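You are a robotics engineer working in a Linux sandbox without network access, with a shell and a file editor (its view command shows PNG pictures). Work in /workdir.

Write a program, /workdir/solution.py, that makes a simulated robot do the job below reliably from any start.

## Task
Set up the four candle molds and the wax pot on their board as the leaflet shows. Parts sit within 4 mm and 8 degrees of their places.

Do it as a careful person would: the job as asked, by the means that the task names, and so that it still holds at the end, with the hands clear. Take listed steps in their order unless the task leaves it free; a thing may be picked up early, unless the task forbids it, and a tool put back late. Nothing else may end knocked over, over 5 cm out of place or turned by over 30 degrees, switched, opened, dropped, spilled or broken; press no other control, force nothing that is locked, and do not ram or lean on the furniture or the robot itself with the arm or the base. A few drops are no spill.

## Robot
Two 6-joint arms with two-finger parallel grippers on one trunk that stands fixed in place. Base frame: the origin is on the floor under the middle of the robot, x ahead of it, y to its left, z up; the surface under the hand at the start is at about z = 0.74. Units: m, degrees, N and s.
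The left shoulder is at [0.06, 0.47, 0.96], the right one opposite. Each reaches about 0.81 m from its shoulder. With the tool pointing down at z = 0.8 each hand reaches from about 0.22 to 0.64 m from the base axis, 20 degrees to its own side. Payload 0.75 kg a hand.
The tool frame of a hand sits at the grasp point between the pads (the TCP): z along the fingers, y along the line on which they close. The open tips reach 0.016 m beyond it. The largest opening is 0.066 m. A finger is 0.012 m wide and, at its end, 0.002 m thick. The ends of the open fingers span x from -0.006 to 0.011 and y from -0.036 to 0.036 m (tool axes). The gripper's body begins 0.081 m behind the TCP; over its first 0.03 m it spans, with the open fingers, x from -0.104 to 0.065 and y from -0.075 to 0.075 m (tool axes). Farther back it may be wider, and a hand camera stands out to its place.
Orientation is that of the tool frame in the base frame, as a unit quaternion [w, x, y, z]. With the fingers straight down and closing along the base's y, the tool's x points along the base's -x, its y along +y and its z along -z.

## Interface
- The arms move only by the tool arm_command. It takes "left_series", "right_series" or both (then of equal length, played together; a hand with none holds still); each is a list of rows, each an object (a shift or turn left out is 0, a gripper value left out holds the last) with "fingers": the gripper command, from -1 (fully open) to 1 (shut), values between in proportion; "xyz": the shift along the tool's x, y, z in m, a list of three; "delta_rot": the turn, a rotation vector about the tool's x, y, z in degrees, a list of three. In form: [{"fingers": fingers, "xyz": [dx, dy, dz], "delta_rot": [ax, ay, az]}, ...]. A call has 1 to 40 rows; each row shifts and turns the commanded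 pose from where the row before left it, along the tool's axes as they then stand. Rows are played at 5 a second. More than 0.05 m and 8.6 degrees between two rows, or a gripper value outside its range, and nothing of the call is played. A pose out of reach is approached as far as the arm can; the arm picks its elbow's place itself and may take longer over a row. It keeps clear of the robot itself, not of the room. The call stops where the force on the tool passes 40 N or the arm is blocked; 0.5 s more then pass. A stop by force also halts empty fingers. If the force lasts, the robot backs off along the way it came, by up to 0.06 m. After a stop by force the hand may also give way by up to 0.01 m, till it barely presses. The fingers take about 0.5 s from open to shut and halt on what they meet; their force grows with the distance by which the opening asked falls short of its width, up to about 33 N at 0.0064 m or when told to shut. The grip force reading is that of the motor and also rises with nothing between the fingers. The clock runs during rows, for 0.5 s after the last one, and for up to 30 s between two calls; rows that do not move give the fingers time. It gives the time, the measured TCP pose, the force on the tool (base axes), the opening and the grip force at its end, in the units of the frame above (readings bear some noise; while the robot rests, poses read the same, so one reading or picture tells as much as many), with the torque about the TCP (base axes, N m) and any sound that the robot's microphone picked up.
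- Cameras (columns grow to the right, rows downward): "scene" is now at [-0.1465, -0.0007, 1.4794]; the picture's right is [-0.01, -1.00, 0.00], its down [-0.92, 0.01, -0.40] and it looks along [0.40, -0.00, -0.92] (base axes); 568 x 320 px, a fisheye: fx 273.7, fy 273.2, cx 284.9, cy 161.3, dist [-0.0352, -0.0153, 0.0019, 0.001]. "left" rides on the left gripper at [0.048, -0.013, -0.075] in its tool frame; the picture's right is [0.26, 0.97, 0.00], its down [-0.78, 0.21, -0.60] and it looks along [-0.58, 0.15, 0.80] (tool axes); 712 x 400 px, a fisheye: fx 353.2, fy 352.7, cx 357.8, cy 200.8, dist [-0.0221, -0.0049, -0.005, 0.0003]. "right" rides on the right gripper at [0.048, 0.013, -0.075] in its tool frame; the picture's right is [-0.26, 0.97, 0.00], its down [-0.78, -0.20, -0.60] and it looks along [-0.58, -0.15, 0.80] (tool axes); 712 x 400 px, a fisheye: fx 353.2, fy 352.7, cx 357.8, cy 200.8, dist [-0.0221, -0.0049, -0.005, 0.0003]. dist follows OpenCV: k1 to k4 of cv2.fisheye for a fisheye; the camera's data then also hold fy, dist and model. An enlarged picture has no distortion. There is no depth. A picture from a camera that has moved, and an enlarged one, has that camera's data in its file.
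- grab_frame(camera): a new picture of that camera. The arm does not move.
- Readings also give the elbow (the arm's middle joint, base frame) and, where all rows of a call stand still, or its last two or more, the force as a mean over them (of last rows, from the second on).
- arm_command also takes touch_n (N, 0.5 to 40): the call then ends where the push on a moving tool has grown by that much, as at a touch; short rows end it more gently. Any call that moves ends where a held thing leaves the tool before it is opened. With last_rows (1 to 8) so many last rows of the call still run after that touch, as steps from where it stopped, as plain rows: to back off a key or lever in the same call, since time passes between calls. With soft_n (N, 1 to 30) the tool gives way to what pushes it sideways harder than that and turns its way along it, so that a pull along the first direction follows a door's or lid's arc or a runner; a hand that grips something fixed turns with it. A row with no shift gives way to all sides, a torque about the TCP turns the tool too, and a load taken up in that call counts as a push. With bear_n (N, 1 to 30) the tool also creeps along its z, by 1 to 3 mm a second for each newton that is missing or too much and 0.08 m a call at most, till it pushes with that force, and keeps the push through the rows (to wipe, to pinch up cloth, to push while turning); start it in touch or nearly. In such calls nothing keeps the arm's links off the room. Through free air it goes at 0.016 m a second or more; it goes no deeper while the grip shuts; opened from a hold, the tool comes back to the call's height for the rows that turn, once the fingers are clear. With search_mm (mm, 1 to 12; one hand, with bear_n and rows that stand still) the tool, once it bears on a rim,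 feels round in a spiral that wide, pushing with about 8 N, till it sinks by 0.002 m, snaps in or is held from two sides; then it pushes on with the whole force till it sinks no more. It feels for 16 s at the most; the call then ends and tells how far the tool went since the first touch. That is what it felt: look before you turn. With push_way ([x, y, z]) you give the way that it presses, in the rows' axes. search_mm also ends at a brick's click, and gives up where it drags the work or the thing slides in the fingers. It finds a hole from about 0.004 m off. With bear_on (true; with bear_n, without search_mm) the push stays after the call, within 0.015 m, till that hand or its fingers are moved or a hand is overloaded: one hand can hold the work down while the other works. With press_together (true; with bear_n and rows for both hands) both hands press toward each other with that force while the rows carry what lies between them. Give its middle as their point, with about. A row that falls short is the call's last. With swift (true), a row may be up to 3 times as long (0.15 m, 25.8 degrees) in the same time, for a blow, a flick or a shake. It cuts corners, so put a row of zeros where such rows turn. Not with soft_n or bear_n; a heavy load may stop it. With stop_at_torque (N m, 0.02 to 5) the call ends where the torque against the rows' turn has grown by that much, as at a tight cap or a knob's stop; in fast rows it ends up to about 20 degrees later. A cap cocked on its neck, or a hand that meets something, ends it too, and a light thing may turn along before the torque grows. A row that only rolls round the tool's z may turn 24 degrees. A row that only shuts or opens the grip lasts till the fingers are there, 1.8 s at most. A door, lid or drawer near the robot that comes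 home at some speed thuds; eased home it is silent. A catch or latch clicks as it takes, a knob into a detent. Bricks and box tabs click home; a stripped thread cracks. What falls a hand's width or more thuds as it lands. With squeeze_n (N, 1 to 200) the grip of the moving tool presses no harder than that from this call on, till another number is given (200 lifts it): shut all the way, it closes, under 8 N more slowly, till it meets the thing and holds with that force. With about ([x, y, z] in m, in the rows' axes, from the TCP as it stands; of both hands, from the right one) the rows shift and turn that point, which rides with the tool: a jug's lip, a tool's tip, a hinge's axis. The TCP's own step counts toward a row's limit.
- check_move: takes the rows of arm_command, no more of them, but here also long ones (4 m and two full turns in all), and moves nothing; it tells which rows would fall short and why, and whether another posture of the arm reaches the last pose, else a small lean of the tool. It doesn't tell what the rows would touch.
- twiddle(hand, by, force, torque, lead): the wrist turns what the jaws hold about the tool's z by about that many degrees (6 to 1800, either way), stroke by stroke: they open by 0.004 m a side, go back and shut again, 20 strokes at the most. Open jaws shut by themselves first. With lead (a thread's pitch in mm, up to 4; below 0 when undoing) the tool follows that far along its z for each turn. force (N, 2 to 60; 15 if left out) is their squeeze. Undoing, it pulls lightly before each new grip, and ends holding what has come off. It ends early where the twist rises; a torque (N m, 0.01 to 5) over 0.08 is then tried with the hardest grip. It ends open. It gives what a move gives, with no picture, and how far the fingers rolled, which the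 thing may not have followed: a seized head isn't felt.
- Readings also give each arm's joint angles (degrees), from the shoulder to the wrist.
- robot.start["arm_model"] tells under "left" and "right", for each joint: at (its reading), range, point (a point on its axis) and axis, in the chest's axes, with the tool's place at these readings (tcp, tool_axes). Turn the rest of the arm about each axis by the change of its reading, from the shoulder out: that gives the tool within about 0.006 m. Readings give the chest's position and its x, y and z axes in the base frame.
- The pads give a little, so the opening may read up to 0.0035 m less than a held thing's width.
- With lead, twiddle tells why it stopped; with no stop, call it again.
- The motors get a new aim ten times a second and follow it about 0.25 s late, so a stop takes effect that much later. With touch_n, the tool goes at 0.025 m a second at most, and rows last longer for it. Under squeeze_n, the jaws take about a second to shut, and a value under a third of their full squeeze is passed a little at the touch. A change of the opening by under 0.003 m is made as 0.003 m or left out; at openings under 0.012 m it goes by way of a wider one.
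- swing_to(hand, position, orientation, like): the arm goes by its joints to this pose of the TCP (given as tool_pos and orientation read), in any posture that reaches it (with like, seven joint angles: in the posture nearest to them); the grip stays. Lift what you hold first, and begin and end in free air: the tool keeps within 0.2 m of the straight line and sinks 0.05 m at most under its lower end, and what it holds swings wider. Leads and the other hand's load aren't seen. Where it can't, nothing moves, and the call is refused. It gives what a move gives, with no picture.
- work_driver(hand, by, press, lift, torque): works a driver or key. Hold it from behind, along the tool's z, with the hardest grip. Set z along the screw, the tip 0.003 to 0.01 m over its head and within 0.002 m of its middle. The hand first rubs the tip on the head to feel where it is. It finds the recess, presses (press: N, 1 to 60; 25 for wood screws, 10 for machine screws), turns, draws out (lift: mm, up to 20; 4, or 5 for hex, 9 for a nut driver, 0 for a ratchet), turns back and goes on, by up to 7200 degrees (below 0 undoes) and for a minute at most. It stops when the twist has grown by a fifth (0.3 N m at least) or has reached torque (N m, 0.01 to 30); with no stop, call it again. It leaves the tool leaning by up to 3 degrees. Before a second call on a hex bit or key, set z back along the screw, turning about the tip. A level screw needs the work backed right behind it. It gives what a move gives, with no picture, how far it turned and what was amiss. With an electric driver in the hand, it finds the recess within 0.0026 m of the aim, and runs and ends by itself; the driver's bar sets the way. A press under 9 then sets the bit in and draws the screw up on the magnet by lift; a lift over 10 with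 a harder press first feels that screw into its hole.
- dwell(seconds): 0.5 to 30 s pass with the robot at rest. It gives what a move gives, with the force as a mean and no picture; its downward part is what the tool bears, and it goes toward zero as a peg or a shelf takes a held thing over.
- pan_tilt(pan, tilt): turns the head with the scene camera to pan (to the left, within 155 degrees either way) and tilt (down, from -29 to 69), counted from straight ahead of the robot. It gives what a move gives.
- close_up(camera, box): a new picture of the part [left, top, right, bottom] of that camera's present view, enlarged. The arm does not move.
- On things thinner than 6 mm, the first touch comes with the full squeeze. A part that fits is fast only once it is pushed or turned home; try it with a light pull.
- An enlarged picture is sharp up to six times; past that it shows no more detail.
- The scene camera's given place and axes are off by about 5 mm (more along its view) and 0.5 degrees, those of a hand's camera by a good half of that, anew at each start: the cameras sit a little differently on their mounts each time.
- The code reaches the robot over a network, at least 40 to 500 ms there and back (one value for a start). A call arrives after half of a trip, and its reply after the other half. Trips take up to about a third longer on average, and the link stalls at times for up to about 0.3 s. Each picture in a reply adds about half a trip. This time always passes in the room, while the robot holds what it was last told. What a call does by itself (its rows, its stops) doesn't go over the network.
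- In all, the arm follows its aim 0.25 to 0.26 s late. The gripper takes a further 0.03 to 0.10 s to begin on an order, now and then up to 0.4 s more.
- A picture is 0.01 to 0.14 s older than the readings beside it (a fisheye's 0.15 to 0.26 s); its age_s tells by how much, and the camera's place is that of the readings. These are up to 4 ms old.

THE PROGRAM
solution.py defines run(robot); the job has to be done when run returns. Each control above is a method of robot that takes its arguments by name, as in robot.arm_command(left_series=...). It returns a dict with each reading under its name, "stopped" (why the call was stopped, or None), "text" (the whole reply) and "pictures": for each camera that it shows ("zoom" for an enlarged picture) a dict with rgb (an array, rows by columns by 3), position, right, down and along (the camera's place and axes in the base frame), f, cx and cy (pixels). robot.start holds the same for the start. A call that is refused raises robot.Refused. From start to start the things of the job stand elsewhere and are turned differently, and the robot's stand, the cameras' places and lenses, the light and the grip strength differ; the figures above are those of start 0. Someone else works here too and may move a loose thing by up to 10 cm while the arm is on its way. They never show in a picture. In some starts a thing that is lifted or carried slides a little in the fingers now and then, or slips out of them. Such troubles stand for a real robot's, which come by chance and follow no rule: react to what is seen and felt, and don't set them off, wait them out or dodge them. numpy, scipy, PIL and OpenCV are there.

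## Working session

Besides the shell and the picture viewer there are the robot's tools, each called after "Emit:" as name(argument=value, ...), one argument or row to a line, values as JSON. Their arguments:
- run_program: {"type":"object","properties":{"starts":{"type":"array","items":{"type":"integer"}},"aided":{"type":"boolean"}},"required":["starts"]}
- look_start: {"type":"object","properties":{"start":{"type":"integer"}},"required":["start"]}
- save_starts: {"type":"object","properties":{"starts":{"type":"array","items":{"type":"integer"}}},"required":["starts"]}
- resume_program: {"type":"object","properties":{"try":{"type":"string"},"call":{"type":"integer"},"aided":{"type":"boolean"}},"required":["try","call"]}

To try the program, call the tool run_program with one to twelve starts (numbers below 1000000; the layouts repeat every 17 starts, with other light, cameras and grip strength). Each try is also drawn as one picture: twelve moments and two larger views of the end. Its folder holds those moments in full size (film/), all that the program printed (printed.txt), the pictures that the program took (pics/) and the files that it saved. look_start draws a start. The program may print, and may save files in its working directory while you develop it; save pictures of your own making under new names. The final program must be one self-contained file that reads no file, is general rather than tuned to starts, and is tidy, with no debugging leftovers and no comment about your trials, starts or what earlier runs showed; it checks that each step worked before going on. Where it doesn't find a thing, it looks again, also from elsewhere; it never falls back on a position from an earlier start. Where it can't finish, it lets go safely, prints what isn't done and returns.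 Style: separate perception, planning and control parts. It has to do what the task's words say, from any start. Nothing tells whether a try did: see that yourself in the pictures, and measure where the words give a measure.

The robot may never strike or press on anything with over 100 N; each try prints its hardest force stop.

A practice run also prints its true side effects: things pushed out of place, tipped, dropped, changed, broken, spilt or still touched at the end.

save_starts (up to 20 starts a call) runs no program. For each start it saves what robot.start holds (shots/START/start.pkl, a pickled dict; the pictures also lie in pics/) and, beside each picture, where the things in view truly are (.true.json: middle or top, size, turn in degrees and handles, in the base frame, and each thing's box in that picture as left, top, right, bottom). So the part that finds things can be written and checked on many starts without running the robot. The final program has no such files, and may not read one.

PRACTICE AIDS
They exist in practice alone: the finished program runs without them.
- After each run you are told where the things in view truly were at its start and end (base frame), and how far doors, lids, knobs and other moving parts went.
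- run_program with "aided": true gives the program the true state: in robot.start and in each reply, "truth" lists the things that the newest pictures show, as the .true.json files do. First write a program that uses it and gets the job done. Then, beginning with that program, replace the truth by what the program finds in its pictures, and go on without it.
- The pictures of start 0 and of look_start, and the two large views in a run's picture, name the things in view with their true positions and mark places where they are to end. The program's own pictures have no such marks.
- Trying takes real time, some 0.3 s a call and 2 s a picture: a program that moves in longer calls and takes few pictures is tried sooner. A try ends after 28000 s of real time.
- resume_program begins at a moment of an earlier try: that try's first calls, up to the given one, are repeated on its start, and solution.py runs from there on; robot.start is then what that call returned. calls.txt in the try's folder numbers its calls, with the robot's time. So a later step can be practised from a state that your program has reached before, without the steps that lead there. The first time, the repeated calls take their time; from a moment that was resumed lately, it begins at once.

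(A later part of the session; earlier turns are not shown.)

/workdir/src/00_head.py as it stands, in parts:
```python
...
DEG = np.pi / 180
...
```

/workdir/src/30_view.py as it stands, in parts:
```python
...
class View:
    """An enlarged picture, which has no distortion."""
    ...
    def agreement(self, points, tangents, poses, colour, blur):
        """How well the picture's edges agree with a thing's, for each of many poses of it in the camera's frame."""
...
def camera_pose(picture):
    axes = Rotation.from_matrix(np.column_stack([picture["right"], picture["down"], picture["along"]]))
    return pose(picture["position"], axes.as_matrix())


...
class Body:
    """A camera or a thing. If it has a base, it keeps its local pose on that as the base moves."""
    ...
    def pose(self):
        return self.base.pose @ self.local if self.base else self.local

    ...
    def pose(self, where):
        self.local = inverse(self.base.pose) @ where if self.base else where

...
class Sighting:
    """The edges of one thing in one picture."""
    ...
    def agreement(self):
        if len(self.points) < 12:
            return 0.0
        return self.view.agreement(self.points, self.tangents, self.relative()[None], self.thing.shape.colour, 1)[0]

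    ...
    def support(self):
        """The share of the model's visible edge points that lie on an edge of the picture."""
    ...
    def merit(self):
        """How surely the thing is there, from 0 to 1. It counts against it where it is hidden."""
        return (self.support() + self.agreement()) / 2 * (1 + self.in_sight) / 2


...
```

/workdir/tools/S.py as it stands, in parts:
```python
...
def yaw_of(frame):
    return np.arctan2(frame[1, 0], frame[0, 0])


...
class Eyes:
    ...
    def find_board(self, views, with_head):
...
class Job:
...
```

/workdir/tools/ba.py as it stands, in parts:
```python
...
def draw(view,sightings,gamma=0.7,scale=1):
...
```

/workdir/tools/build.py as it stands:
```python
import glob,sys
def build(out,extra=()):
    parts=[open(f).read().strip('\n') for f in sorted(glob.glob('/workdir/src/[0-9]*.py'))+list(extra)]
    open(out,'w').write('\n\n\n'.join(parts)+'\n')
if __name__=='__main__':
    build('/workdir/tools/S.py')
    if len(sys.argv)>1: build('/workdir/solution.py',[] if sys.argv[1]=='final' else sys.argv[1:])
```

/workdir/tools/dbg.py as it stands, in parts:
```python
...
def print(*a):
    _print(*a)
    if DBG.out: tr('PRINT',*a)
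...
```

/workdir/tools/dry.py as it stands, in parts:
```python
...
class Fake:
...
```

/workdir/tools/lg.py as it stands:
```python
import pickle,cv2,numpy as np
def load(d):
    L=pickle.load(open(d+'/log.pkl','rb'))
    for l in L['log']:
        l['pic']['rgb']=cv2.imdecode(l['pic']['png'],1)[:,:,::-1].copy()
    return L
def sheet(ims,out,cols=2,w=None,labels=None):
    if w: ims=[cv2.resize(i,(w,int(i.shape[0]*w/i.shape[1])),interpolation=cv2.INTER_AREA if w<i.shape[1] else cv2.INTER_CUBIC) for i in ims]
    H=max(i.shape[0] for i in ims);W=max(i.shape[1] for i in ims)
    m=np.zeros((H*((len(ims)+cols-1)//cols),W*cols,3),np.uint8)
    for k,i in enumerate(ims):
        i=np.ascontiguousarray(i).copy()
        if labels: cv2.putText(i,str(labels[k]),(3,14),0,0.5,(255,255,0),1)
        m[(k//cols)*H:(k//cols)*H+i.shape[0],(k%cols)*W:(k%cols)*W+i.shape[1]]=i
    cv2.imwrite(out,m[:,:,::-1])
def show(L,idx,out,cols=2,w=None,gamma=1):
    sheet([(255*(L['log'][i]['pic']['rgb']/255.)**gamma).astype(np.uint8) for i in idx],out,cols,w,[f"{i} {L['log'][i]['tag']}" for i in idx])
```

```bash
cd /workdir/tools; export OMP_NUM_THREADS=1 OPENBLAS_NUM_THREADS=1; cat > t50.py <<'EOF'
from dry import *
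ims=[]
for st in (17,19,20,21,22,23,24,25,26,28,29,32):
    L=load('../runs/013_start%d'%st);P=[l['pic'] for l in L['log'][:4]]
    f=Fake(L['start'],list(P));J=Job(f);E=J.eyes
    E.head=Body(camera_pose(P[0]));views=[View(p,E.head) for p in P[1:]]
    E.find_board(views,True);b=J.scene.board
    s=Sighting(views[1],b);t=[t for t in L['start']['truth'] if t['name']=='mold board'][0] if 'truth' in L['start'] else None
    print(st,'merit %.2f sup %.2f agr %.2f in %.2f'%(s.merit(),s.support(),s.agreement(),s.in_sight),b.pose[:2,3],round(yaw_of(b.pose)/DEG,1),t and (t['centre'],t['yaw']))
    if st in(19,32): ims.append(draw(views[1],[s]))
sheet(ims,'/workdir/view/a.png',2,800,['19','32'])
EOF
python3 t50.py
```

```text
17 merit 0.87 sup 0.99 agr 0.74 in 1.00 [0.512 0.044] -84.0 NoneTraceback (most recent call last):
  File "/workdir/tools/t50.py", line 6, in <module>
    E.head=Body(camera_pose(P[0]));views=[View(p,E.head) for p in P[1:]]
                            ~^^^
IndexError: list index out of range
```

View /workdir/view/a.png

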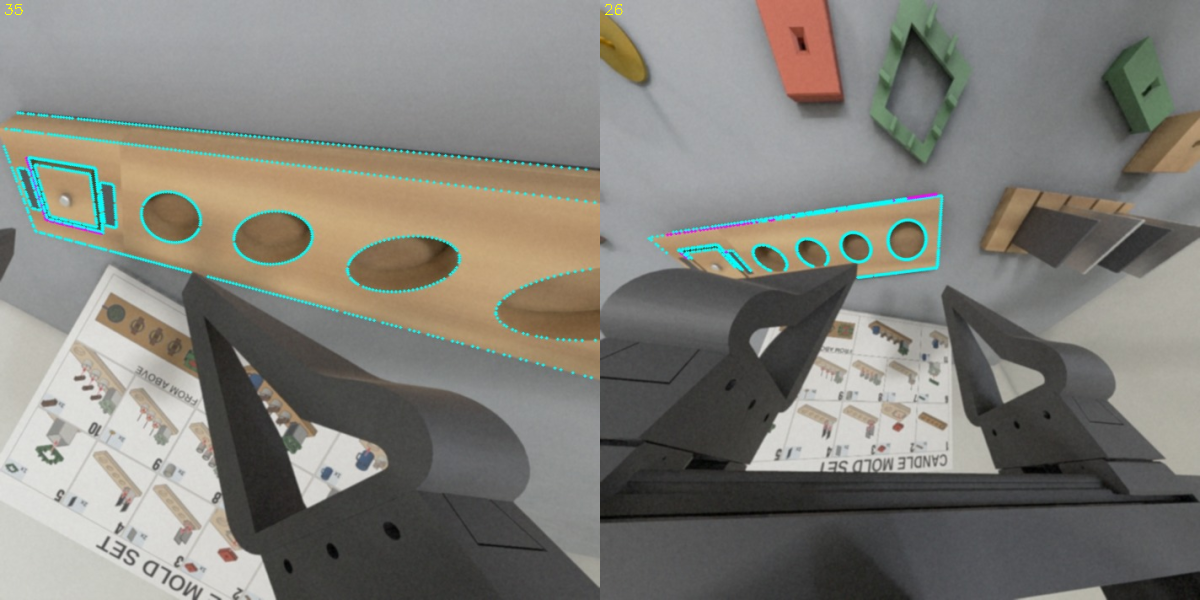

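```bash
cd /workdir/tools; export OMP_NUM_THREADS=1 OPENBLAS_NUM_THREADS=1; (python3 dry.py 0 20 22 23 > /tmp/d1.txt 2>&1 &) ; python3 dry.py 0 21 > /tmp/d2.txt 2>&1; sleep 25; cat /tmp/d1.txt /tmp/d2.txt | grep -v '^        ' | cut -c1-130; python3 build.py dbg.py
```

```text
20
  > All parts are in place.
  calls 300 time 850 cpu 32
22
  > All parts are in place.
  calls 295 time 828 cpu 25
23
  votive mold    r ln10 l60 e 43 c 0.2 | r ln10 l47 e 69 c 0.2 w45 g0.0 TABLE 0.2s
  votive mold    r ln 0 l28 e105 c 0.0 | r ln 0 l55 e 53 c 0.0 w45 g0.0 TABLE 1.2s
  wick bar       r ln35 l49 e 78 c 3.3 | r ln35 l68 e 29 c10.6 cant4 w16 g0.0  0.5s
  wick bar       r ln25 l67 e 37 c 1.9 | r ln25 l63 e 45 c 1.2 w16 g0.0 TABLE 4.4s
  wick bar       r ln 0 l51 e 66 c 0.0 | r ln 0 l57 e 53 c 0.0 w16 g0.0 TABLE 4.3s
  > All parts are in place.
  calls 346 time 1031 cpu 40
21
  wide panel     l ln55 l34 e118 c10.7 | r ln15 l54 e 44 c 1.0 w4 g0.0 AIR
  wide panel     l ln10 l32 e 86 c 0.2 | r ln 0 l50 e 51 c 0.0 w4 g0.0 AIR
  narrow panel   l ln10 l49 e 55 c 0.2 | r ln15 l50 e 53 c 1.1 w4 g0.0 AIR
  narrow panel   l ln60 l39 e112 c10.3 | r ln10 l44 e 63 c 0.2 w4 g0.0 AIR
  collar         l ln 0 l41 e 83 c 0.0 | l ln 0 l60 e 47 c 0.0 w25 g0.0 TABLE 0.5s
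  bridge         l ln10 l36 e 96 c 0.2 | l ln10 l63 e 42 c 0.3 w16 g0.0 TABLE 3.7s
  long wick pin  l ln50 l41 e 91 c 4.1 | r ln25 l41 e 64 c 1.5 w14 g0.0 AIR
  votive mold    r ln45 l46 e 84 c 4.1 | r ln45 l69 e 36 c 7.3 w45 g0.0  0.0s
  votive mold    r ln35 l52 e 66 c 2.1 | r ln35 l64 e 41 c 9.1 w45 g0.0  0.8s
  wick bar       r ln 0 l40 e 88 c 0.0 | r ln 0 l55 e 57 c 0.0 w16 g0.0 TABLE 1.7s
  wick bar       l ln35 l63 e 49 c 2.3 | l ln35 l66 e 33 c 8.3 w16 g0.0  0.2s
  wick bar       r ln40 l37 e109 c 3.0 | r ln40 l67 e 33 c 9.9 cant4 w16 g0.0  0.3s
  wax pot        r ln 5 l10 e131 c 0.2 | r ln 5 l44 e 70 c 0.0 w55 g0.0 TABLE 0.4s
  > All parts are in place.
  calls 470 time 1523 cpu 86
```

Emit:
run_program(
  starts=[36,37,40,49,41,38],
  aided=true,
)

```text
start 36: the program ran to its end; ended at 1426 s after 687 calls; force stops 1, the hardest at 40 N; side effects: none; picture: runs/027_start36/film.png
truly, at the start (base frame, m): mold board middle [0.44, 0.1, 0.757], turned -90.0 degrees; floor seal middle [0.345, 0.08, 0.748], turned 91.0 degrees; side panel middle [0.498, 0.536, 0.794], turned 7.0 degrees; side panel middle [0.503, 0.494, 0.794], turned 7.0 degrees; side panel middle [0.508, 0.452, 0.794], turned 7.0 degrees; side panel middle [0.513, 0.411, 0.794], turned 7.0 degrees; clamp collar middle [0.337, 0.298, 0.752], turned -88.0 degrees; long bridge middle [0.547, 0.286, 0.749], turned -55.0 degrees; long wick pin middle [0.343, 0.406, 0.801], turned -71.0 degrees; votive mold middle [0.447, -0.142, 0.765], turned -102.0 degrees; short wick pin middle [0.268, -0.014, 0.78], turned 155.0 degrees; wick bar middle [0.359, -0.287, 0.749], turned 53.0 degrees; votive mold middle [0.329, -0.395, 0.765], turned -23.0 degrees; short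 wick pin middle [0.326, 0.211, 0.78], turned -177.0 degrees; wick bar middle [0.298, -0.143, 0.749], turned 66.0 degrees; votive mold middle [0.343, -0.03, 0.765], turned -77.0 degrees
truly, at the end (base frame, m): mold board middle [0.44, 0.1, 0.757], turned -90.0 degrees; floor seal middle [0.441, 0.25, 0.776], turned 0.0 degrees; side panel middle [0.413, 0.25, 0.798], turned -90.0 degrees; side panel middle [0.441, 0.277, 0.798], turned 0.0 degrees; side panel middle [0.468, 0.25, 0.798], turned -90.0 degrees; side panel middle [0.441, 0.223, 0.798], turned 0.0 degrees; clamp collar middle [0.441, 0.25, 0.85], turned 180.0 degrees; long bridge middle [0.441, 0.249, 0.857], turned -90.0 degrees; long wick pin middle [0.441, 0.249, 0.831], turned 135.0 degrees; votive mold middle [0.441, 0.093, 0.773], turned 18.0 degrees; short wick pin middle [0.441, 0.094, 0.792], turned -174.0 degrees; wick bar middle [0.44, 0.026, 0.803], turned 180.0 degrees; votive mold middle [0.44, 0.027, 0.773], turned 128.0 degrees; short wick pin middle [0.441, 0.163, 0.792], turned -13.0 degrees; wick bar middle [0.298, -0.143, 0.749], turned 66.0 degrees; votive mold middle [0.44, 0.162, 0.773], turned 44.0 degrees
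Placed a floor seal.
Placed a wide panel.
Placed a wide panel.
Placed a narrow panel.
Placed a narrow panel.
Placed a collar.
Placed a bridge.
Placed a long wick pin.
Placed a votive mold.
Placed a votive mold.
Setback: the votive mold isn't where it was.
Placed a votive mold.
Placed a short wick pin.
Placed a short wick pin.
Placed a short wick pin.
Placed a wick bar.
Placed a wick bar.
Setback: the fingers missed the wick bar.
Setback: the fingers missed the wick bar.
Setback: stopped in row 11 (left hand): the force on the tool passed its limit at 40 N (the readings are from after the stop); the commanded pose is now the measured one.
Setback: the fingers missed the wick bar.
Setback: the fingers missed the wick bar.
Setback: the fingers missed the wick bar.
Setback: the wick bar isn't where it was.
Setback: the wick bar isn't where it was.
Giving up: too many setbacks.
Not in place: 1 x wick bar, 1 x wax pot
placed 16 calls 687 t 1426.2 cpu 138

start 37: the program ran to its end; ended at 1097 s after 504 calls; force stops 0; side effects: none; picture: runs/027_start37/film.png
truly, at the start (base frame, m): mold board middle [0.487, 0.039, 0.757], turned -88.0 degrees; floor seal middle [0.38, 0.127, 0.748], turned -91.0 degrees; side panel middle [0.581, 0.428, 0.794], turned -33.0 degrees; side panel middle [0.558, 0.393, 0.794], turned -33.0 degrees; side panel middle [0.536, 0.357, 0.794], turned -33.0 degrees; side panel middle [0.513, 0.322, 0.794], turned -33.0 degrees; clamp collar middle [0.353, 0.215, 0.752], turned -62.0 degrees; long bridge middle [0.29, 0.32, 0.749], turned 63.0 degrees; long wick pin middle [0.355, 0.476, 0.801], turned -78.0 degrees; votive mold middle [0.301, -0.186, 0.765], turned -66.0 degrees; short wick pin middle [0.364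, 0.031, 0.78], turned 55.0 degrees; wick bar middle [0.325, -0.12, 0.749], turned 4.0 degrees; votive mold middle [0.397, -0.284, 0.765], turned 116.0 degrees; short wick pin middle [0.283, -0.073, 0.78], turned -109.0 degrees; wick bar middle [0.306, -0.441, 0.749], turned -12.0 degrees; votive mold middle [0.321, -0.342, 0.765], turned 92.0 degrees
truly, at the end (base frame, m): mold board middle [0.487, 0.039, 0.757], turned -88.0 degrees; floor seal middle [0.482, 0.189, 0.776], turned 2.0 degrees; side panel middle [0.455, 0.187, 0.798], turned -88.0 degrees; side panel middle [0.482, 0.216, 0.798], turned 2.0 degrees; side panel middle [0.51, 0.19, 0.798], turned -88.0 degrees; side panel middle [0.484, 0.161, 0.798], turned 2.0 degrees; clamp collar middle [0.482, 0.189, 0.85], turned -88.0 degrees; long bridge middle [0.482, 0.188, 0.857], turned 92.0 degrees; long wick pin middle [0.483, 0.188, 0.831], turned -103.0 degrees; votive mold middle [0.485, 0.1, 0.773], turned -138.0 degrees; short wick pin middle [0.485, 0.099, 0.792], turned 73.0 degrees; wick bar middle [0.486, 0.099, 0.803], turned 2.0 degrees; votive mold middle [0.488, 0.033, 0.773], turned 58.0 degrees; wick bar middle [0.491, -0.034, 0.803], turned -178.0 degrees; votive mold middle [0.49, -0.035, 0.773], turned -115.0 degrees; wick bar middle [0.488, 0.033, 0.803], turned 2.0 degrees
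Setback: the floor seal isn't where it was.
Placed a floor seal.
Placed a wide panel.
Placed a wide panel.
Placed a narrow panel.
Placed a narrow panel.
Placed a collar.
Placed a bridge.
Placed a long wick pin.
Placed a votive mold.
Placed a votive mold.
Placed a votive mold.
Placed a short wick pin.
Placed a short wick pin.
Placed a short wick pin.
Placed a wick bar.
Placed a wick bar.
Placed a wick bar.
Placed a wax pot.
All parts are in place.
placed 18 calls 504 t 1097.2 cpu 118

start 40: the program ran to its end; ended at 499 s after 204 calls; force stops 0; side effects: none; picture: runs/027_start40/film.png
truly, at the start (base frame, m): mold board middle [0.54, 0.1, 0.757], turned -90.0 degrees; floor seal middle [0.378, 0.125, 0.748], turned -76.0 degrees; side panel middle [0.597, 0.51, 0.794], turned 3.0 degrees; side panel middle [0.599, 0.468, 0.794], turned 3.0 degrees; side panel middle [0.601, 0.426, 0.794], turned 3.0 degrees; side panel middle [0.604, 0.384, 0.794], turned 3.0 degrees; clamp collar middle [0.389, 0.431, 0.752], turned 90.0 degrees; long bridge middle [0.403, 0.585, 0.749], turned 25.0 degrees; long wick pin middle [0.479, 0.396, 0.801], turned -101.0 degrees; votive mold middle [0.653, -0.299, 0.765], turned 163.0 degrees; short wick pin middle [0.414, -0.064, 0.78], turned -65.0 degrees; wick bar middle [0.504, -0.174, 0.749], turned 46.0 degrees; votive mold middle [0.366, -0.195, 0.765], turned 169.0 degrees; short wick pin middle [0.653, 0.108, 0.78], turned 6.0 degrees; wick bar middle [0.592, -0.245, 0.749], turned -109.0 degrees; votive mold middle [0.518, -0.402, 0.765], turned -89.0 degrees
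truly, at the end (base frame, m): mold board middle [0.54, 0.1, 0.757], turned -90.0 degrees; floor seal middle [0.533, 0.25, 0.78], turned -90.0 degrees; side panel middle [0.597, 0.51, 0.794], turned 3.0 degrees; side panel middle [0.599, 0.468, 0.794], turned 3.0 degrees; side panel middle [0.601, 0.426, 0.794], turned 3.0 degrees; side panel middle [0.604, 0.384, 0.794], turned 3.0 degrees; clamp collar middle [0.389, 0.431, 0.752], turned 90.0 degrees; long bridge middle [0.403, 0.585, 0.749], turned 25.0 degrees; long wick pin middle [0.479, 0.396, 0.801], turned -101.0 degrees; votive mold middle [0.653, -0.299, 0.765], turned 163.0 degrees; short wick pin middle [0.414, -0.064, 0.78], turned -65.0 degrees; wick bar middle [0.504, -0.174, 0.749], turned 46.0 degrees; votive mold middle [0.366, -0.195, 0.765], turned 169.0 degrees; short wick pin middle [0.653, 0.108, 0.78], turned 6.0 degrees; wick bar middle [0.592, -0.245, 0.749], turned -109.0 degrees; votive mold middle [0.518, -0.402, 0.765], turned -89.0 degrees
Setback: stopped in row 25 (left hand): the held thing left the tool; the commanded pose is now the measured one.
Setback: no floor seal is to be seen that a hand can bring to its place.
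Setback: no floor seal is to be seen that a hand can bring to its place.
Setback: no floor seal is to be seen that a hand can bring to its place.
Setback: no floor seal is to be seen that a hand can bring to its place.
Setback: no floor seal is to be seen that a hand can bring to its place.
Setback: no floor seal is to be seen that a hand can bring to its place.
Setback: no floor seal is to be seen that a hand can bring to its place.
Giving up: too many setbacks.
Not in place: 1 x floor seal, 2 x wide panel, 2 x narrow panel, 1 x collar, 1 x bridge, 1 x long wick pin, 3 x votive mold, 3 x short wick pin, 3 x wick bar, 1 x wax pot
placed 0 calls 204 t 498.8 cpu 49

start 49: the program ran to its end; ended at 540 s after 256 calls; force stops 0; side effects: none; picture: runs/027_start49/film.png
truly, at the start (base frame, m): mold board middle [0.533, 0.114, 0.757], turned -90.0 degrees; floor seal middle [0.431, 0.183, 0.748], turned 146.0 degrees; side panel middle [0.522, 0.514, 0.794], turned 3.0 degrees; side panel middle [0.525, 0.472, 0.794], turned 3.0 degrees; side panel middle [0.527, 0.43, 0.794], turned 3.0 degrees; side panel middle [0.529, 0.388, 0.794], turned 3.0 degrees; clamp collar middle [0.488, 0.616, 0.752], turned -110.0 degrees; long bridge middle [0.746, 0.375, 0.749], turned -156.0 degrees; long wick pin middle [0.395, 0.44, 0.801], turned -79.0 degrees; votive mold middle [0.407, -0.35, 0.765], turned 7.0 degrees; short wick pin middle [0.45, -0.137, 0.78], turned 107.0 degrees; wick bar middle [0.577, -0.211, 0.749], turned -87.0 degrees; votive mold middle [0.552, -0.285, 0.765], turned 177.0 degrees; short wick pin middle [0.431, 0.364, 0.78], turned -96.0 degrees; wick bar middle [0.632, -0.054, 0.749], turned -48.0 degrees; votive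 mold middle [0.574, -0.137, 0.765], turned -3.0 degrees
truly, at the end (base frame, m): mold board middle [0.534, 0.114, 0.757], turned -90.0 degrees; floor seal middle [0.534, 0.264, 0.776], turned 90.0 degrees; side panel middle [0.507, 0.264, 0.798], turned -90.0 degrees; side panel middle [0.534, 0.291, 0.798], turned 0.0 degrees; side panel middle [0.561, 0.264, 0.798], turned -90.0 degrees; side panel middle [0.534, 0.237, 0.798], turned 0.0 degrees; clamp collar middle [0.534, 0.264, 0.85], turned 180.0 degrees; long bridge middle [0.361, 0.085, 0.747], turned 180.0 degrees; long wick pin middle [0.395, 0.44, 0.801], turned -79.0 degrees; votive mold middle [0.407, -0.35, 0.765], turned 7.0 degrees; short wick pin middle [0.45, -0.137, 0.78], turned 107.0 degrees; wick bar middle [0.577, -0.211, 0.749], turned -87.0 degrees; votive mold middle [0.552, -0.285, 0.765], turned 177.0 degrees; short wick pin middle [0.431, 0.364, 0.78], turned -96.0 degrees; wick bar middle [0.632, -0.054, 0.749], turned -48.0 degrees; votive mold middle [0.574, -0.137, 0.765], turned -3.0 degrees
Placed a floor seal.
Placed a wide panel.
Placed a wide panel.
Placed a narrow panel.
Placed a narrow panel.
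Placed a collar.
Setback: the bridge has slid far in the fingers.
Setback: no bridge is to be seen that a hand can bring to its place.
Setback: no bridge is to be seen that a hand can bring to its place.
Setback: no bridge is to be seen that a hand can bring to its place.
Setback: no bridge is to be seen that a hand can bring to its place.
Setback: no bridge is to be seen that a hand can bring to its place.
Setback: no bridge is to be seen that a hand can bring to its place.
Setback: no bridge is to be seen that a hand can bring to its place.
Giving up: too many setbacks.
solution.py:2191: RuntimeWarning: invalid value encountered in arccos
  return '%s lean%.0f c%.1f w%.0f q%s'%(st.arm.side[0],np.arccos(-T[2,2])/DEG,st.cost,st.grip.width*1e3,q.round().astype(int))
Not in place: 1 x bridge, 1 x long wick pin, 3 x votive mold, 3 x short wick pin, 3 x wick bar, 1 x wax pot
placed 6 calls 256 t 540.4 cpu 78

start 41: the program ran to its end; ended at 1598 s after 616 calls; force stops 0; side effects: none; picture: runs/027_start41/film.png
truly, at the start (base frame, m): mold board middle [0.562, -0.08, 0.757], turned -89.0 degrees; floor seal middle [0.412, -0.005, 0.748], turned -81.0 degrees; side panel middle [0.517, 0.376, 0.794], turned -1.0 degrees; side panel middle [0.517, 0.334, 0.794], turned -1.0 degrees; side panel middle [0.516, 0.292, 0.794], turned -1.0 degrees; side panel middle [0.516, 0.25, 0.794], turned -1.0 degrees; clamp collar middle [0.435, 0.093, 0.752], turned -78.0 degrees; long bridge middle [0.437, 0.226, 0.749], turned 112.0 degrees; long wick pin middle [0.432, 0.344, 0.801], turned -102.0 degrees; votive mold middle [0.723, -0.442, 0.765], turned 161.0 degrees; short wick pin middle [0.608, 0.224, 0.78], turned 165.0 degrees; wick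 bar middle [0.463, -0.266, 0.749], turned 20.0 degrees; votive mold middle [0.584, -0.452, 0.765], turned 4.0 degrees; short wick pin middle [0.657, -0.272, 0.78], turned -23.0 degrees; wick bar middle [0.541, -0.35, 0.749], turned -151.0 degrees; votive mold middle [0.365, -0.245, 0.765], turned -165.0 degrees
truly, at the end (base frame, m): mold board middle [0.563, -0.08, 0.757], turned -90.0 degrees; floor seal middle [0.562, 0.069, 0.776], turned -89.0 degrees; side panel middle [0.534, 0.069, 0.798], turned 91.0 degrees; side panel middle [0.562, 0.097, 0.798], turned -179.0 degrees; side panel middle [0.589, 0.07, 0.798], turned 91.0 degrees; side panel middle [0.563, 0.042, 0.798], turned 1.0 degrees; clamp collar middle [0.562, 0.069, 0.85], turned -89.0 degrees; long bridge middle [0.562, 0.07, 0.857], turned -90.0 degrees; votive mold middle [0.564, -0.085, 0.773], turned -168.0 degrees; short wick pin middle [0.562, -0.017, 0.792], turned -120.0 degrees; wick bar middle [0.563, -0.017, 0.803], turned -179.0 degrees; votive mold middle [0.564, -0.154, 0.773], turned 92.0 degrees; short wick pin middle [0.565, -0.153, 0.792], turned -24.0 degrees; wick bar middle [0.565, -0.153, 0.803], turned -180.0 degrees; votive mold middle [0.563, -0.017, 0.773], turned -75.0 degrees; short wick pin middle [0.565, -0.085, 0.792], turned -75.0 degrees
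Setback: the floor seal isn't where it was.
Placed a floor seal.
Placed a wide panel.
Placed a wide panel.
Placed a narrow panel.
Placed a narrow panel.
Placed a collar.
Placed a bridge.
Placed a long wick pin.
Placed a votive mold.
Placed a votive mold.
Placed a votive mold.
Placed a short wick pin.
Placed a short wick pin.
Placed a short wick pin.
Placed a wick bar.
Placed a wick bar.
Placed a wick bar.
Placed a wax pot.
All parts are in place.
placed 18 calls 616 t 1598.3 cpu 132

start 38: the program ran to its end; ended at 488 s after 185 calls; force stops 0; side effects: none; picture: runs/027_start38/film.png
truly, at the start (base frame, m): mold board middle [0.604, -0.043, 0.757], turned 81.0 degrees; floor seal middle [0.458, -0.079, 0.748], turned -9.0 degrees; side panel middle [0.571, 0.384, 0.794], turned 4.0 degrees; side panel middle [0.574, 0.342, 0.794], turned 4.0 degrees; side panel middle [0.577, 0.3, 0.794], turned 4.0 degrees; side panel middle [0.58, 0.258, 0.794], turned 4.0 degrees; clamp collar middle [0.456, 0.149, 0.752], turned -99.0 degrees; long bridge middle [0.468, 0.347, 0.749], turned -150.0 degrees; long wick pin middle [0.397, 0.425, 0.801], turned -113.0 degrees; votive mold middle [0.542, -0.42, 0.765], turned 162.0 degrees; short wick pin middle [0.378, 0.163, 0.78], turned 24.0 degrees; wick bar middle [0.48, -0.364, 0.749], turned -103.0 degrees; votive mold middle [0.44, -0.215, 0.765], turned -64.0 degrees; short wick pin middle [0.478, 0.038, 0.78], turned -163.0 degrees; wick bar middle [0.407, -0.142, 0.749], turned 2.0 degrees; votive mold middle [0.517, -0.513, 0.765], turned 55.0 degrees
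truly, at the end (base frame, m): mold board middle [0.604, -0.043, 0.757], turned 81.0 degrees; floor seal middle [0.58, -0.191, 0.776], turned -99.0 degrees; side panel middle [0.572, 0.362, 0.804], turned 4.0 degrees; side panel middle [0.574, 0.34, 0.794], turned 4.0 degrees; side panel middle [0.607, -0.195, 0.798], turned -99.0 degrees; side panel middle [0.58, 0.258, 0.794], turned 4.0 degrees; clamp collar middle [0.456, 0.149, 0.752], turned -99.0 degrees; long bridge middle [0.468, 0.347, 0.749], turned -150.0 degrees; long wick pin middle [0.397, 0.425, 0.801], turned -113.0 degrees; votive mold middle [0.542, -0.42, 0.765], turned 162.0 degrees; short wick pin middle [0.378, 0.163, 0.78], turned 24.0 degrees; wick bar middle [0.48, -0.364, 0.749], turned -103.0 degrees; votive mold middle [0.44, -0.215, 0.765], turned -64.0 degrees; short wick pin middle [0.478, 0.038, 0.78], turned -163.0 degrees; wick bar middle [0.407, -0.142, 0.749], turned 2.0 degrees; votive mold middle [0.517, -0.513, 0.765], turned 55.0 degrees
Placed a floor seal.
Placed a wide panel.
Setback: stopped in row 9 (left hand): the held thing left the tool; the commanded pose is now the measured one.
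Setback: the wide panel isn't where it was.
Setback: the wide panel isn't where it was.
Setback: the wide panel isn't where it was.
Setback: the wide panel isn't where it was.
Setback: the wide panel isn't where it was.
Setback: the wide panel isn't where it was.
Setback: the fingers missed the wide panel.
Giving up: too many setbacks.
Not in place: 1 x wide panel, 2 x narrow panel, 1 x collar, 1 x bridge, 1 x long wick pin, 3 x votive mold, 3 x short wick pin, 3 x wick bar, 1 x wax pot
placed 2 calls 185 t 488.2 cpu 95
```

```bash
cd /workdir/tools; awk '/fill wick bar/{c++} c>=3' ../runs/027_start36/trace.txt | cut -c1-190 | head -70
```

```text
 489 1045.4 fill wick bar (-62.0 0.0 54.0)
 489 1045.4   take l lean30 c1.9 w58 q[  76   66   41  -28   56 -115]
 490 1047.5     set_fingers 66.0 -> 66.0 g0.1 F[0 0 2]
 494 1067.4     FIND_PART l | wick b 0.92/205 @(243.1 -143.9 0.4)(-0.0 0.0 -24.2) ERR (0.1 -1.9 0.4) yaw -0.2 tilt 0.0/0 0.2s 
 504 1077.7     settle n10 off(-5.0 28.2 16.9) 3.5 F[0 2 4]
 515 1092.8     settle n10 off(-49.9 171.5 24.5) 22.7 F[ 2 -5 -4]
 516 1094.0     set_fingers 0.0 -> 0.0 g23.0 F[ 0 -1 -2]
 517 1095.2     set_fingers 66.0 -> 66.0 g0.0 F[ 0 -1 -2]
 517 1095.2 PRINT Setback: the fingers missed the wick bar.
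 517 1095.2 recover 
 521 1108.5 fill wick bar (-62.0 0.0 54.0)
 521 1108.5   take l lean30 c1.9 w58 q[  76   66   42  -28   56 -115]
 524 1119.8     FIND_PART l | wick b 0.93/205 @(243.1 -143.4 0.6)(-0.0 0.0 -24.4) ERR (0.1 -1.4 0.6) yaw -0.4 tilt 0.0/0 0.2s 
 534 1131.0     settle n10 off(-31.9 113.7 3.1) 10.4 F[ 1 -6  0]
 545 1140.0     settle n10 off(-42.1 118.2 20.7) 10.7 F[ 1 -3 -2]
 546 1141.2     set_fingers 0.0 -> 0.0 g25.4 F[ 1 -4 -1]
 547 1142.8     set_fingers 66.0 -> 66.0 g0.0 F[1 0 0]
 547 1142.8 PRINT Setback: the fingers missed the wick bar.
 547 1142.8 recover 
 551 1156.8 fill wick bar (-62.0 0.0 54.0)
 551 1156.8   take l lean30 c1.9 w58 q[  76   66   42  -28   56 -115]
 554 1168.0     FIND_PART l | wick b 0.83/204 @(243.1 -143.7 0.7)(-0.0 -0.0 -24.4) ERR (0.1 -1.7 0.7) yaw -0.4 tilt 0.0/0 0.4s 
 564 1178.7     settle n10 off(-5.4 57.3 -7.1) 12.2 F[-4  7  5]
 566 1183.1     STOPPED stopped in row 11 (left hand): the force on the tool passed its limit at 40 N (the readings are from after the stop); the commanded pose is now the measured one
 566 1183.1 PRINT Setback: stopped in row 11 (left hand): the force on the tool passed its limit at 40 N (the readings are from after the stop); the commanded pose is now the measured one.
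 566 1183.1 recover 
 571 1198.7 fill wick bar (-62.0 0.0 54.0)
 571 1198.7   take l lean30 c1.9 w58 q[  76   66   42  -28   56 -115]
 574 1210.5     FIND_PART l | wick b 0.92/205 @(243.6 -145.2 0.7)(-0.0 -0.0 -24.4) ERR (0.6 -3.2 0.7) yaw -0.4 tilt 0.0/0 0.2s 
 584 1221.0     settle n10 off(-0.7 33.1 15.1) 8.0 F[-2  6  4]
 595 1234.8     settle n10 off(-74.2 161.0 22.7) 32.4 F[ 2 -4 -2]
 596 1236.0     set_fingers 0.0 -> 0.0 g25.9 F[ 3 -7 -3]
 597 1237.6     set_fingers 66.0 -> 66.0 g0.0 F[-2  4 -1]
 597 1237.6 PRINT Setback: the fingers missed the wick bar.
 597 1237.6 recover 
 601 1249.9 fill wick bar (-62.0 0.0 54.0)
 601 1249.9   take l lean30 c1.9 w58 q[  77   66   42  -28   56 -115]
 604 1261.3     FIND_PART l | wick b 0.95/205 @(243.1 -143.7 0.8)(-0.0 0.0 -24.4) ERR (0.1 -1.7 0.8) yaw -0.4 tilt 0.0/0 0.2s 
 614 1272.5     settle n10 off(-35.7 158.2 4.6) 17.5 F[ 1 -4 -3]
 625 1281.5     settle n10 off(-44.7 162.7 23.4) 17.6 F[ 0 -4 -3]
 626 1282.9     set_fingers 0.0 -> 0.0 g25.5 F[ 0  0 -3]
 627 1284.1     set_fingers 66.0 -> 66.0 g0.1 F[ 0 -5 -2]
 627 1284.1 PRINT Setback: the fingers missed the wick bar.
 627 1284.1 recover 
 631 1298.2 fill wick bar (-62.0 0.0 54.0)
 631 1298.2   take l lean30 c1.9 w58 q[  76   66   42  -28   56 -115]
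 634 1309.9     FIND_PART l | wick b 0.86/204 @(243.0 -143.4 0.8)(-0.0 -0.0 -24.3) ERR (-0.0 -1.4 0.8) yaw -0.3 tilt 0.0/0 0.5s 
 644 1321.8     settle n10 off(3.8 99.6 5.4) 12.0 F[-2  7  5]
 660 1372.0     settle n15 off(-140.4 532.5 230.7) 68.9 F[-1  2  0]
 661 1373.2     set_fingers 0.0 -> 0.0 g23.1 F[-1  1  0]
 662 1374.4     set_fingers 66.0 -> 66.0 g0.2 F[ 0  2 -1]
 662 1374.4 PRINT Setback: the fingers missed the wick bar.
 662 1374.4 recover 
 666 1379.4 fill wick bar (-62.0 0.0 54.0)
 666 1379.4   take l lean30 c1.9 w58 q[  76   66   42  -28   56 -115]
 669 1383.5     FIND_PART l | wick b 0.00/0 @(243.0 -143.4 0.8)(-0.0 -0.0 -24.3) ERR (-0.0 -1.4 0.8) yaw -0.3 tilt 0.0/0 0.1s RAISED
 669 1383.5 PRINT Setback: the wick bar isn't where it was.
 669 1383.5 recover 
 678 1394.8    wick bar (299.3 -143.5 740.0)(65.7 0.0) ERR (0.5 -0.9 0.2) yaw -0.6 tilt 0.0/0
 678 1394.8 SURVEY 1.2s
 678 1394.8 fill wick bar (-62.0 0.0 54.0)
 678 1394.8   take l lean30 c1.9 w58 q[  76   66   41  -28   56 -116]
 681 1407.3     FIND_PART l | wick b 0.00/0 @(243.5 -142.9 0.2)(0.0 -0.0 155.4) ERR (0.5 -0.9 0.2) yaw -0.6 tilt 0.0/0 0.1s RAISED
 681 1407.3 PRINT Setback: the wick bar isn't where it was.
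 681 1407.3 PRINT Giving up: too many setbacks.
 687 1426.2 PRINT Not in place: 1 x wick bar, 1 x wax pot
 687 1426.2 PRINT placed 16 calls 687 t 1426.2 cpu 138
```

```bash
cd /workdir/tools; cat > t51.py <<'EOF'
import pickle,sys,numpy as np,glob
L=pickle.load(open(glob.glob('/workdir/runs/%s*'%sys.argv[1])[0]+'/calls.pkl','rb'))
for i in range(int(sys.argv[2])-1,int(sys.argv[3])):
    n,a,e=L[i]
    side=[k[:-7] for k in a if k.endswith('_series')]
    t=e['text'].split('\n')
    extra=[l for l in t if not l.startswith(('t:','left_','right_','chest','head'))]
    print(i+1,n,side,len(a.get(side[0]+'_series')) if side else '',*( [e[side[0]+'_tool_pos'],e[side[0]+'_joint angles']] if side else []),' | '.join(extra)[:330])
EOF
python3 t51.py 027_start36 491 500
```

```text
491 arm_command ['right'] 39 [0.3022, -0.5625, 1.0264] [-20.9, -18.4, 0.0, 115.5, 0.0, 83.0, -20.9] right joints allow a turn about the tool's z of: [190.0, -150.0]
492 arm_command ['left'] 40 [0.3052, -0.1088, 0.8142] [74.0, 55.5, 0.0, 52.1, -26.9, 57.4, -109.8] left joints allow a turn about the tool's z of: [60.0, -280.0]
493 arm_command ['left'] 9 [0.2756, -0.1317, 0.8031] [77.3, 58.5, 0.0, 48.8, -27.8, 56.5, -114.5] left joints allow a turn about the tool's z of: [60.0, -290.0]
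494 close_up []  2.12 times; it has an f, cx and cy of its own
495 arm_command ['left'] 5 [0.2739, -0.1359, 0.8033] [77.5, 59.1, 0.0, 47.8, -27.8, 56.5, -115.0] left hand out of reach, approached as far as the arm can: row 1 (row 1: the arm would meet the robot's body; short by 0.006 m and 0.0 degrees) | left joints allow a turn about the tool's z of: [0.0, -80.0]
496 arm_command ['left'] 6 [0.2738, -0.136, 0.8031] [77.5, 59.1, 0.0, 47.8, -27.8, 56.5, -115.0] left hand out of reach, approached as far as the arm can: row 2 (row 2: the arm would meet the robot's body; short by 0.004 m and 0.0 degrees) | left joints allow a turn about the tool's z of: [50.0, -80.0]
497 arm_command ['left'] 5 [0.2739, -0.136, 0.8025] [77.5, 59.1, 0.0, 47.9, -27.9, 56.3, -114.9] left hand out of reach, approached as far as the arm can: row 2 (row 2: the arm would meet the robot's body; short by 0.009 m and 0.0 degrees) | left joints allow a turn about the tool's z of: [0.0, -80.0]
498 arm_command ['left'] 5 [0.2742, -0.1351, 0.8027] [77.5, 59.1, 0.0, 47.9, -27.9, 56.5, -114.6] left hand out of reach, approached as far as the arm can: row 2 (row 2: the arm would meet the robot's body; short by 0.01 m and 0.0 degrees) | left joints allow a turn about the tool's z of: [50.0, -80.0]
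499 arm_command ['left'] 5 [0.2746, -0.134, 0.8023] [77.4, 58.8, 0.0, 48.5, -28.0, 56.2, -113.9] left hand out of reach, approached as far as the arm can: row 2 (row 2: the arm would meet the robot's body; short by 0.008 m and 0.0 degrees) | left joints allow a turn about the tool's z of: [50.0, -80.0]
500 arm_command ['left'] 5 [0.275, -0.1332, 0.8025] [77.3, 58.4, 0.0, 49.2, -28.0, 55.7, -113.1] left hand out of reach, approached as far as the arm can: row 2 (row 2: the arm would meet the robot's body; short by 0.009 m and 0.0 degrees) | left joints allow a turn about the tool's z of: [50.0, -80.0]
```

```bash
cd /workdir/tools; cat > t52.py <<'EOF'
import pickle,sys,numpy as np,glob,re,collections
C=collections.Counter()
for d in sorted(glob.glob('/workdir/runs/02*')):
    try: L=pickle.load(open(d+'/calls.pkl','rb'))
    except Exception: continue
    k=0
    for i,(n,a,e) in enumerate(L):
        for l in e['text'].split('\n'):
            if l.startswith(('t:','left_','right_','chest','head')) or 'allow a turn' in l or 'of its own' in l: continue
            key=re.sub(r'-?[\d.]+','#',l)[:150];C[key]+=1
            if 'reach' in l and k<2: print(d[-12:],i+1,l[:200]);k+=1
for k,v in C.most_common(30): print(v,k)
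print([k for k in e])
EOF
python3 t52.py
```

```text
/027_start36 495 left hand out of reach, approached as far as the arm can: row 1 (row 1: the arm would meet the robot's body; short by 0.006 m and 0.0 degrees)
/027_start36 496 left hand out of reach, approached as far as the arm can: row 2 (row 2: the arm would meet the robot's body; short by 0.004 m and 0.0 degrees)
121 left hand out of reach, approached as far as the arm can: row # (row #: the arm would meet the robot's body; short by # m and # degrees)
114 stops so far: #, the hardest at # N
18 taken
14 left hand out of reach, approached as far as the arm can: row # (row #: joint # at its end (# is at the shoulder); short by # m and # degrees)
3 stopped in row # (left hand): the held thing left the tool; the commanded pose is now the measured one
1 stopped in row # (right hand): the held thing left the tool; the commanded pose is now the measured one
1 stopped in row # (left hand): the force on the tool passed its limit at # N (the readings are from after the stop); the commanded pose is now the meas
['stopped', 'text', 't', 'left_tool_pos', 'left_orientation', 'left_wrist_force', 'left_moment', 'left_width', 'left_gripper_force', 'left_joint angles', 'left_elbow', 'right_tool_pos', 'right_orientation', 'right_wrist_force', 'right_moment', 'right_width', 'right_gripper_force', 'right_joint angles', 'right_elbow', "left joints allow a turn about the tool's z of", 'chest position', 'chest axes', 'head pan, tilt', 'truth', 'pictures']
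```

```bash
cd /workdir/tools; awk '/fill floor/{c++} c>=1' ../runs/027_start40/trace.txt | cut -c1-170 | head -22; echo; awk '/fill bridge/{c++} c>=1' ../runs/027_start49/trace.txt | cut -c1-190 | head -22; echo;  awk '/fill wide/{c++} c>=2' ../runs/027_start38/trace.txt | cut -c1-190 | head -24
```

```text
  35  112.0 fill floor seal (-150.0 0.0 28.0)
  35  112.0   take l lean0 c0.0 w49 q[47 39 90  2 50 62]
  36  113.7     set_fingers 63.2 -> 62.9 g0.1 F[8 0 1]
  38  122.8     FIND_PART l | floor  0.81/385 @(-25.7 -162.1 1.3)(-0.0 0.0 103.9) ERR (-0.7 -0.1 0.8) yaw -0.1 tilt 0.0/0 0.5s 
  40  126.7     settle n2 off(0.1 -0.2 0.4) 0.1 F[-2  2 -1]
  41  128.5     settle n0 off(0.1 -0.7 -0.0) 0.2 F[ 0  0 -1]
  42  130.0     set_fingers 0.0 -> 46.0 g32.8 F[-2  1  0]
  44  132.6     CHECK_LOAD l L0.76/316 dh(0.0 -0.1 -0.1)(-0.1 0.1 -0.0) @(-25.4 -161.8 35.6)(-0.0 0.1 104.2) ERR (-0.4 0.2 0.1) yaw 0.2 tilt 0.1/0 1.1s 
  44  132.6   insert l lean0 c0.0 w49 q[24 46 69  2 64 25]
  45  139.5     STOPPED stopped in row 25 (left hand): the held thing left the tool; the commanded pose is now the measured one
  45  139.5 PRINT Setback: stopped in row 25 (left hand): the held thing left the tool; the commanded pose is now the measured one.
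  45  139.5 recover 
  52  149.1    floor seal LOST
  52  149.1 SURVEY 0.5s
  54  157.3    floor seal LOST
  54  157.3 SCAN 0.4s
  56  161.8    floor seal LOST
  56  161.8 SCAN 0.1s
  58  166.6    floor seal LOST
  58  166.6 SCAN 0.1s
  60  170.7    floor seal LOST
  60  170.7 SCAN 0.4s

 199  419.2 fill bridge (-150.0 0.0 108.0)
 199  419.2   take l lean45 c4.9 w16 q[ 16  67  45 -46  42  68]
 200  428.7     set_fingers 30.0 -> 30.2 g0.0 F[-3  1 -1]
 202  434.2     FIND_PART l | bridge 1.00/236 @(-260.1 212.6 1.5)(0.0 -0.1 114.2) ERR (0.9 0.5 1.5) yaw 0.2 tilt 0.1/0 0.4s 
 203  436.4     settle n1 off(0.3 0.3 -1.2) 0.2 F[-3  1  0]
 205  440.0     settle n1 off(0.7 -0.1 0.0) 0.3 F[ 1 -2 -1]
 206  441.0     set_fingers 0.0 -> 15.3 g20.0 F[ 5 -2  0]
 208  443.7     CHECK_LOAD l L0.99/148 dh(0.1 -0.0 0.1)(0.0 -0.0 0.3) @(-260.2 212.2 35.5)(0.0 -0.1 114.3) ERR (0.8 1.2 1.5) yaw 0.3 tilt 0.1/0 0.3s 
 208  443.7   insert l lean45 c0.0 w16 q[   7   36   84   51   66 -110]
 210  461.1     pass_gate (13.0)
 211  461.1       WATCH l L0.98/148 dh(-0.1 -0.1 -0.1)(-0.1 0.1 0.0) @(-149.3 -0.2 136.4)(-0.1 0.2 -0.2) ERR (0.7 0.9 0.4) yaw -0.2 tilt 0.2/0 b1.00/80(-0.3 0.2 -0.0) | collar 0.77/354 @(-14
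 212  463.8       settle n1 off(0.6 -1.0 0.4) 0.1 F[ 4  0 -1]
 213  463.8       WATCH l L0.95/148 dh(0.0 -0.0 -0.0)(-0.0 0.0 -0.0) @(-148.2 1.6 124.4)(-0.0 0.1 -0.1) ERR (-0.2 0.6 1.4) yaw -0.1 tilt 0.1/0 b1.00/31(0.0 0.0 0.0) | collar 0.71/325 @(-149.
 217  470.2       settle n4 off(-0.4 -0.7 -0.2) 0.1 F[-1  1 -1]
 219  473.9       lower n2 to 0.0 off(4.6 -3.5 13.0) @(-145.6 5.8 121.0)(-1.5 -1.1 0.1) F[-2  2 10] 
 221  475.3       WATCH l L0.99/137 dh(-1.0 0.1 -0.2)(0.3 4.4 0.2) @(-148.9 -1.0 122.8)(4.5 0.2 -0.0) ERR (0.8 1.0 0.7) yaw -0.0 tilt 4.5/4 b1.00/28(0.0 0.0 0.0) | collar 0.77/322 @(-149.4 0
 223  479.4       settle n2 off(-0.6 -0.1 1.1) 0.2 F[-1  0  0]
 225  483.1       lower n2 to 0.0 off(2.4 -2.9 8.3) @(-146.5 2.9 116.3)(-0.9 -1.0 0.4) F[-4  0  7] 
 227  484.5       WATCH l L0.97/128 dh(-3.2 0.0 -0.7)(0.0 12.3 -0.4) @(-151.8 -1.4 122.3)(12.2 0.2 -0.4) ERR (0.1 0.6 0.1) yaw 0.6 tilt 12.2/12 0.5s RAISED
 227  484.5 PRINT Setback: the bridge has slid far in the fingers.
 227  484.5 recover 
 230  489.7   CHECK_LOAD l L1.00/130 dh(0.0 0.1 0.0)(0.1 0.0 0.0) @(-152.7 -1.2 215.5)(12.2 0.1 -0.4) ERR (0.2 0.8 1.3) yaw -0.4 tilt 12.2/12 0.3s 

 105  273.3 fill wide panel (-150.0 27.3 8.0)
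 105  273.3   take l lean10 c0.2 w4 q[ 8 46 61  3 81 12]
 108  288.7     FIND_PART l r0.86/289(2.7 0.5 0.3) | wide p 0.84/189 @(418.7 96.0 3.8)(0.0 -0.1 -77.2) ERR (2.1 -3.4 -0.2) yaw -0.2 tilt 0.1/0 1.2s 
 109  291.7     settle n1 off(-0.3 -0.0 0.9) 0.1 F[-5  0 -1]
 112  296.4     settle n2 off(0.1 0.2 0.3) 0.3 F[2 0 0]
 113  297.8     set_fingers 0.0 -> 3.1 g32.5 F[ 1 -1  0]
 114  300.4     STOPPED stopped in row 9 (left hand): the held thing left the tool; the commanded pose is now the measured one
 114  300.4 PRINT Setback: stopped in row 9 (left hand): the held thing left the tool; the commanded pose is now the measured one.
 114  300.4 recover 
 121  309.2    wide panel (238.2 -482.5 740.0)(127.5 0.0) 
 121  309.2 SURVEY 5.4s
 121  309.2 fill wide panel (-150.0 27.3 8.0)
 121  309.2   take r lean10 c1.3 w4 q[ -7 -10 149   5  49  34]
 123  319.2     FIND_PART r | wide p 0.05/130 @(-471.2 291.1 0.2)(-0.0 -0.0 -132.4)  0.6s RAISED
 123  319.2 PRINT Setback: the wide panel isn't where it was.
 123  319.2 recover 
 128  329.7    wide panel (747.4 -622.4 740.0)(159.4 0.0) 
 128  329.7 SCAN 1.8s
 128  329.7 fill wide panel (-150.0 27.3 8.0)
 128  329.7   take r lean30 c1.5 w4 q[ -8  58  46 -11  47  12]
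 130  337.9     FIND_PART r | wide p 0.13/400 @(-548.2 -230.0 0.2)(-0.0 -0.0 83.2)  0.7s RAISED
 130  337.9 PRINT Setback: the wide panel isn't where it was.
 130  337.9 recover 
 136  347.3    wide panel (238.8 -483.4 740.0)(127.6 0.0) 
```

```bash
cd /workdir/tools; ls ../runs/027_start40/pics | sed -n 18,30p | tr '\n' ' '; ls ../runs/027_start40/ov | sed -n 16,30p| tr '\n' ' '; ls ../runs/027_start38/ov | grep -E '^01[012]' | tr '\n' ' '; python3 - <<'EOF'
import cv2,glob,numpy as np
from lg import sheet
def g(p): return cv2.imread(glob.glob(p)[0])[:,:,::-1]
ims=[g('/workdir/runs/027_start40/ov/0051_*'),g('/workdir/runs/027_start38/ov/0119_*'),g('/workdir/runs/027_start38/ov/0121_*'),g('/workdir/runs/027_start49/ov/0227_*')]
sheet(ims,'/workdir/view/a.png',2,750,['40','38','38','49'])
EOF
```

```text
013_zoom.png 016_zoom.json 016_zoom.png 020_zoom.json 020_zoom.png 024_zoom.json 024_zoom.png 027_zoom.json 027_zoom.png 029_zoom.json 029_zoom.png 034_zoom.json 034_zoom.png 0038_find_part.jpg 0044_check_load.jpg 0050_survey.jpg 0051_survey.jpg 0054_scan.jpg 0060_scan.jpg 0074_scan.jpg 0080_scan.jpg 0093_survey.jpg 0094_survey.jpg 0097_scan.jpg 0103_scan.jpg 0116_survey.jpg 0117_survey.jpg 0120_scan.jpg 0105_is_seated.jpg 0108_find_part.jpg 0119_survey.jpg 0120_survey.jpg 0121_survey.jpg 0123_find_part.jpg 0128_scan.jpg 
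```

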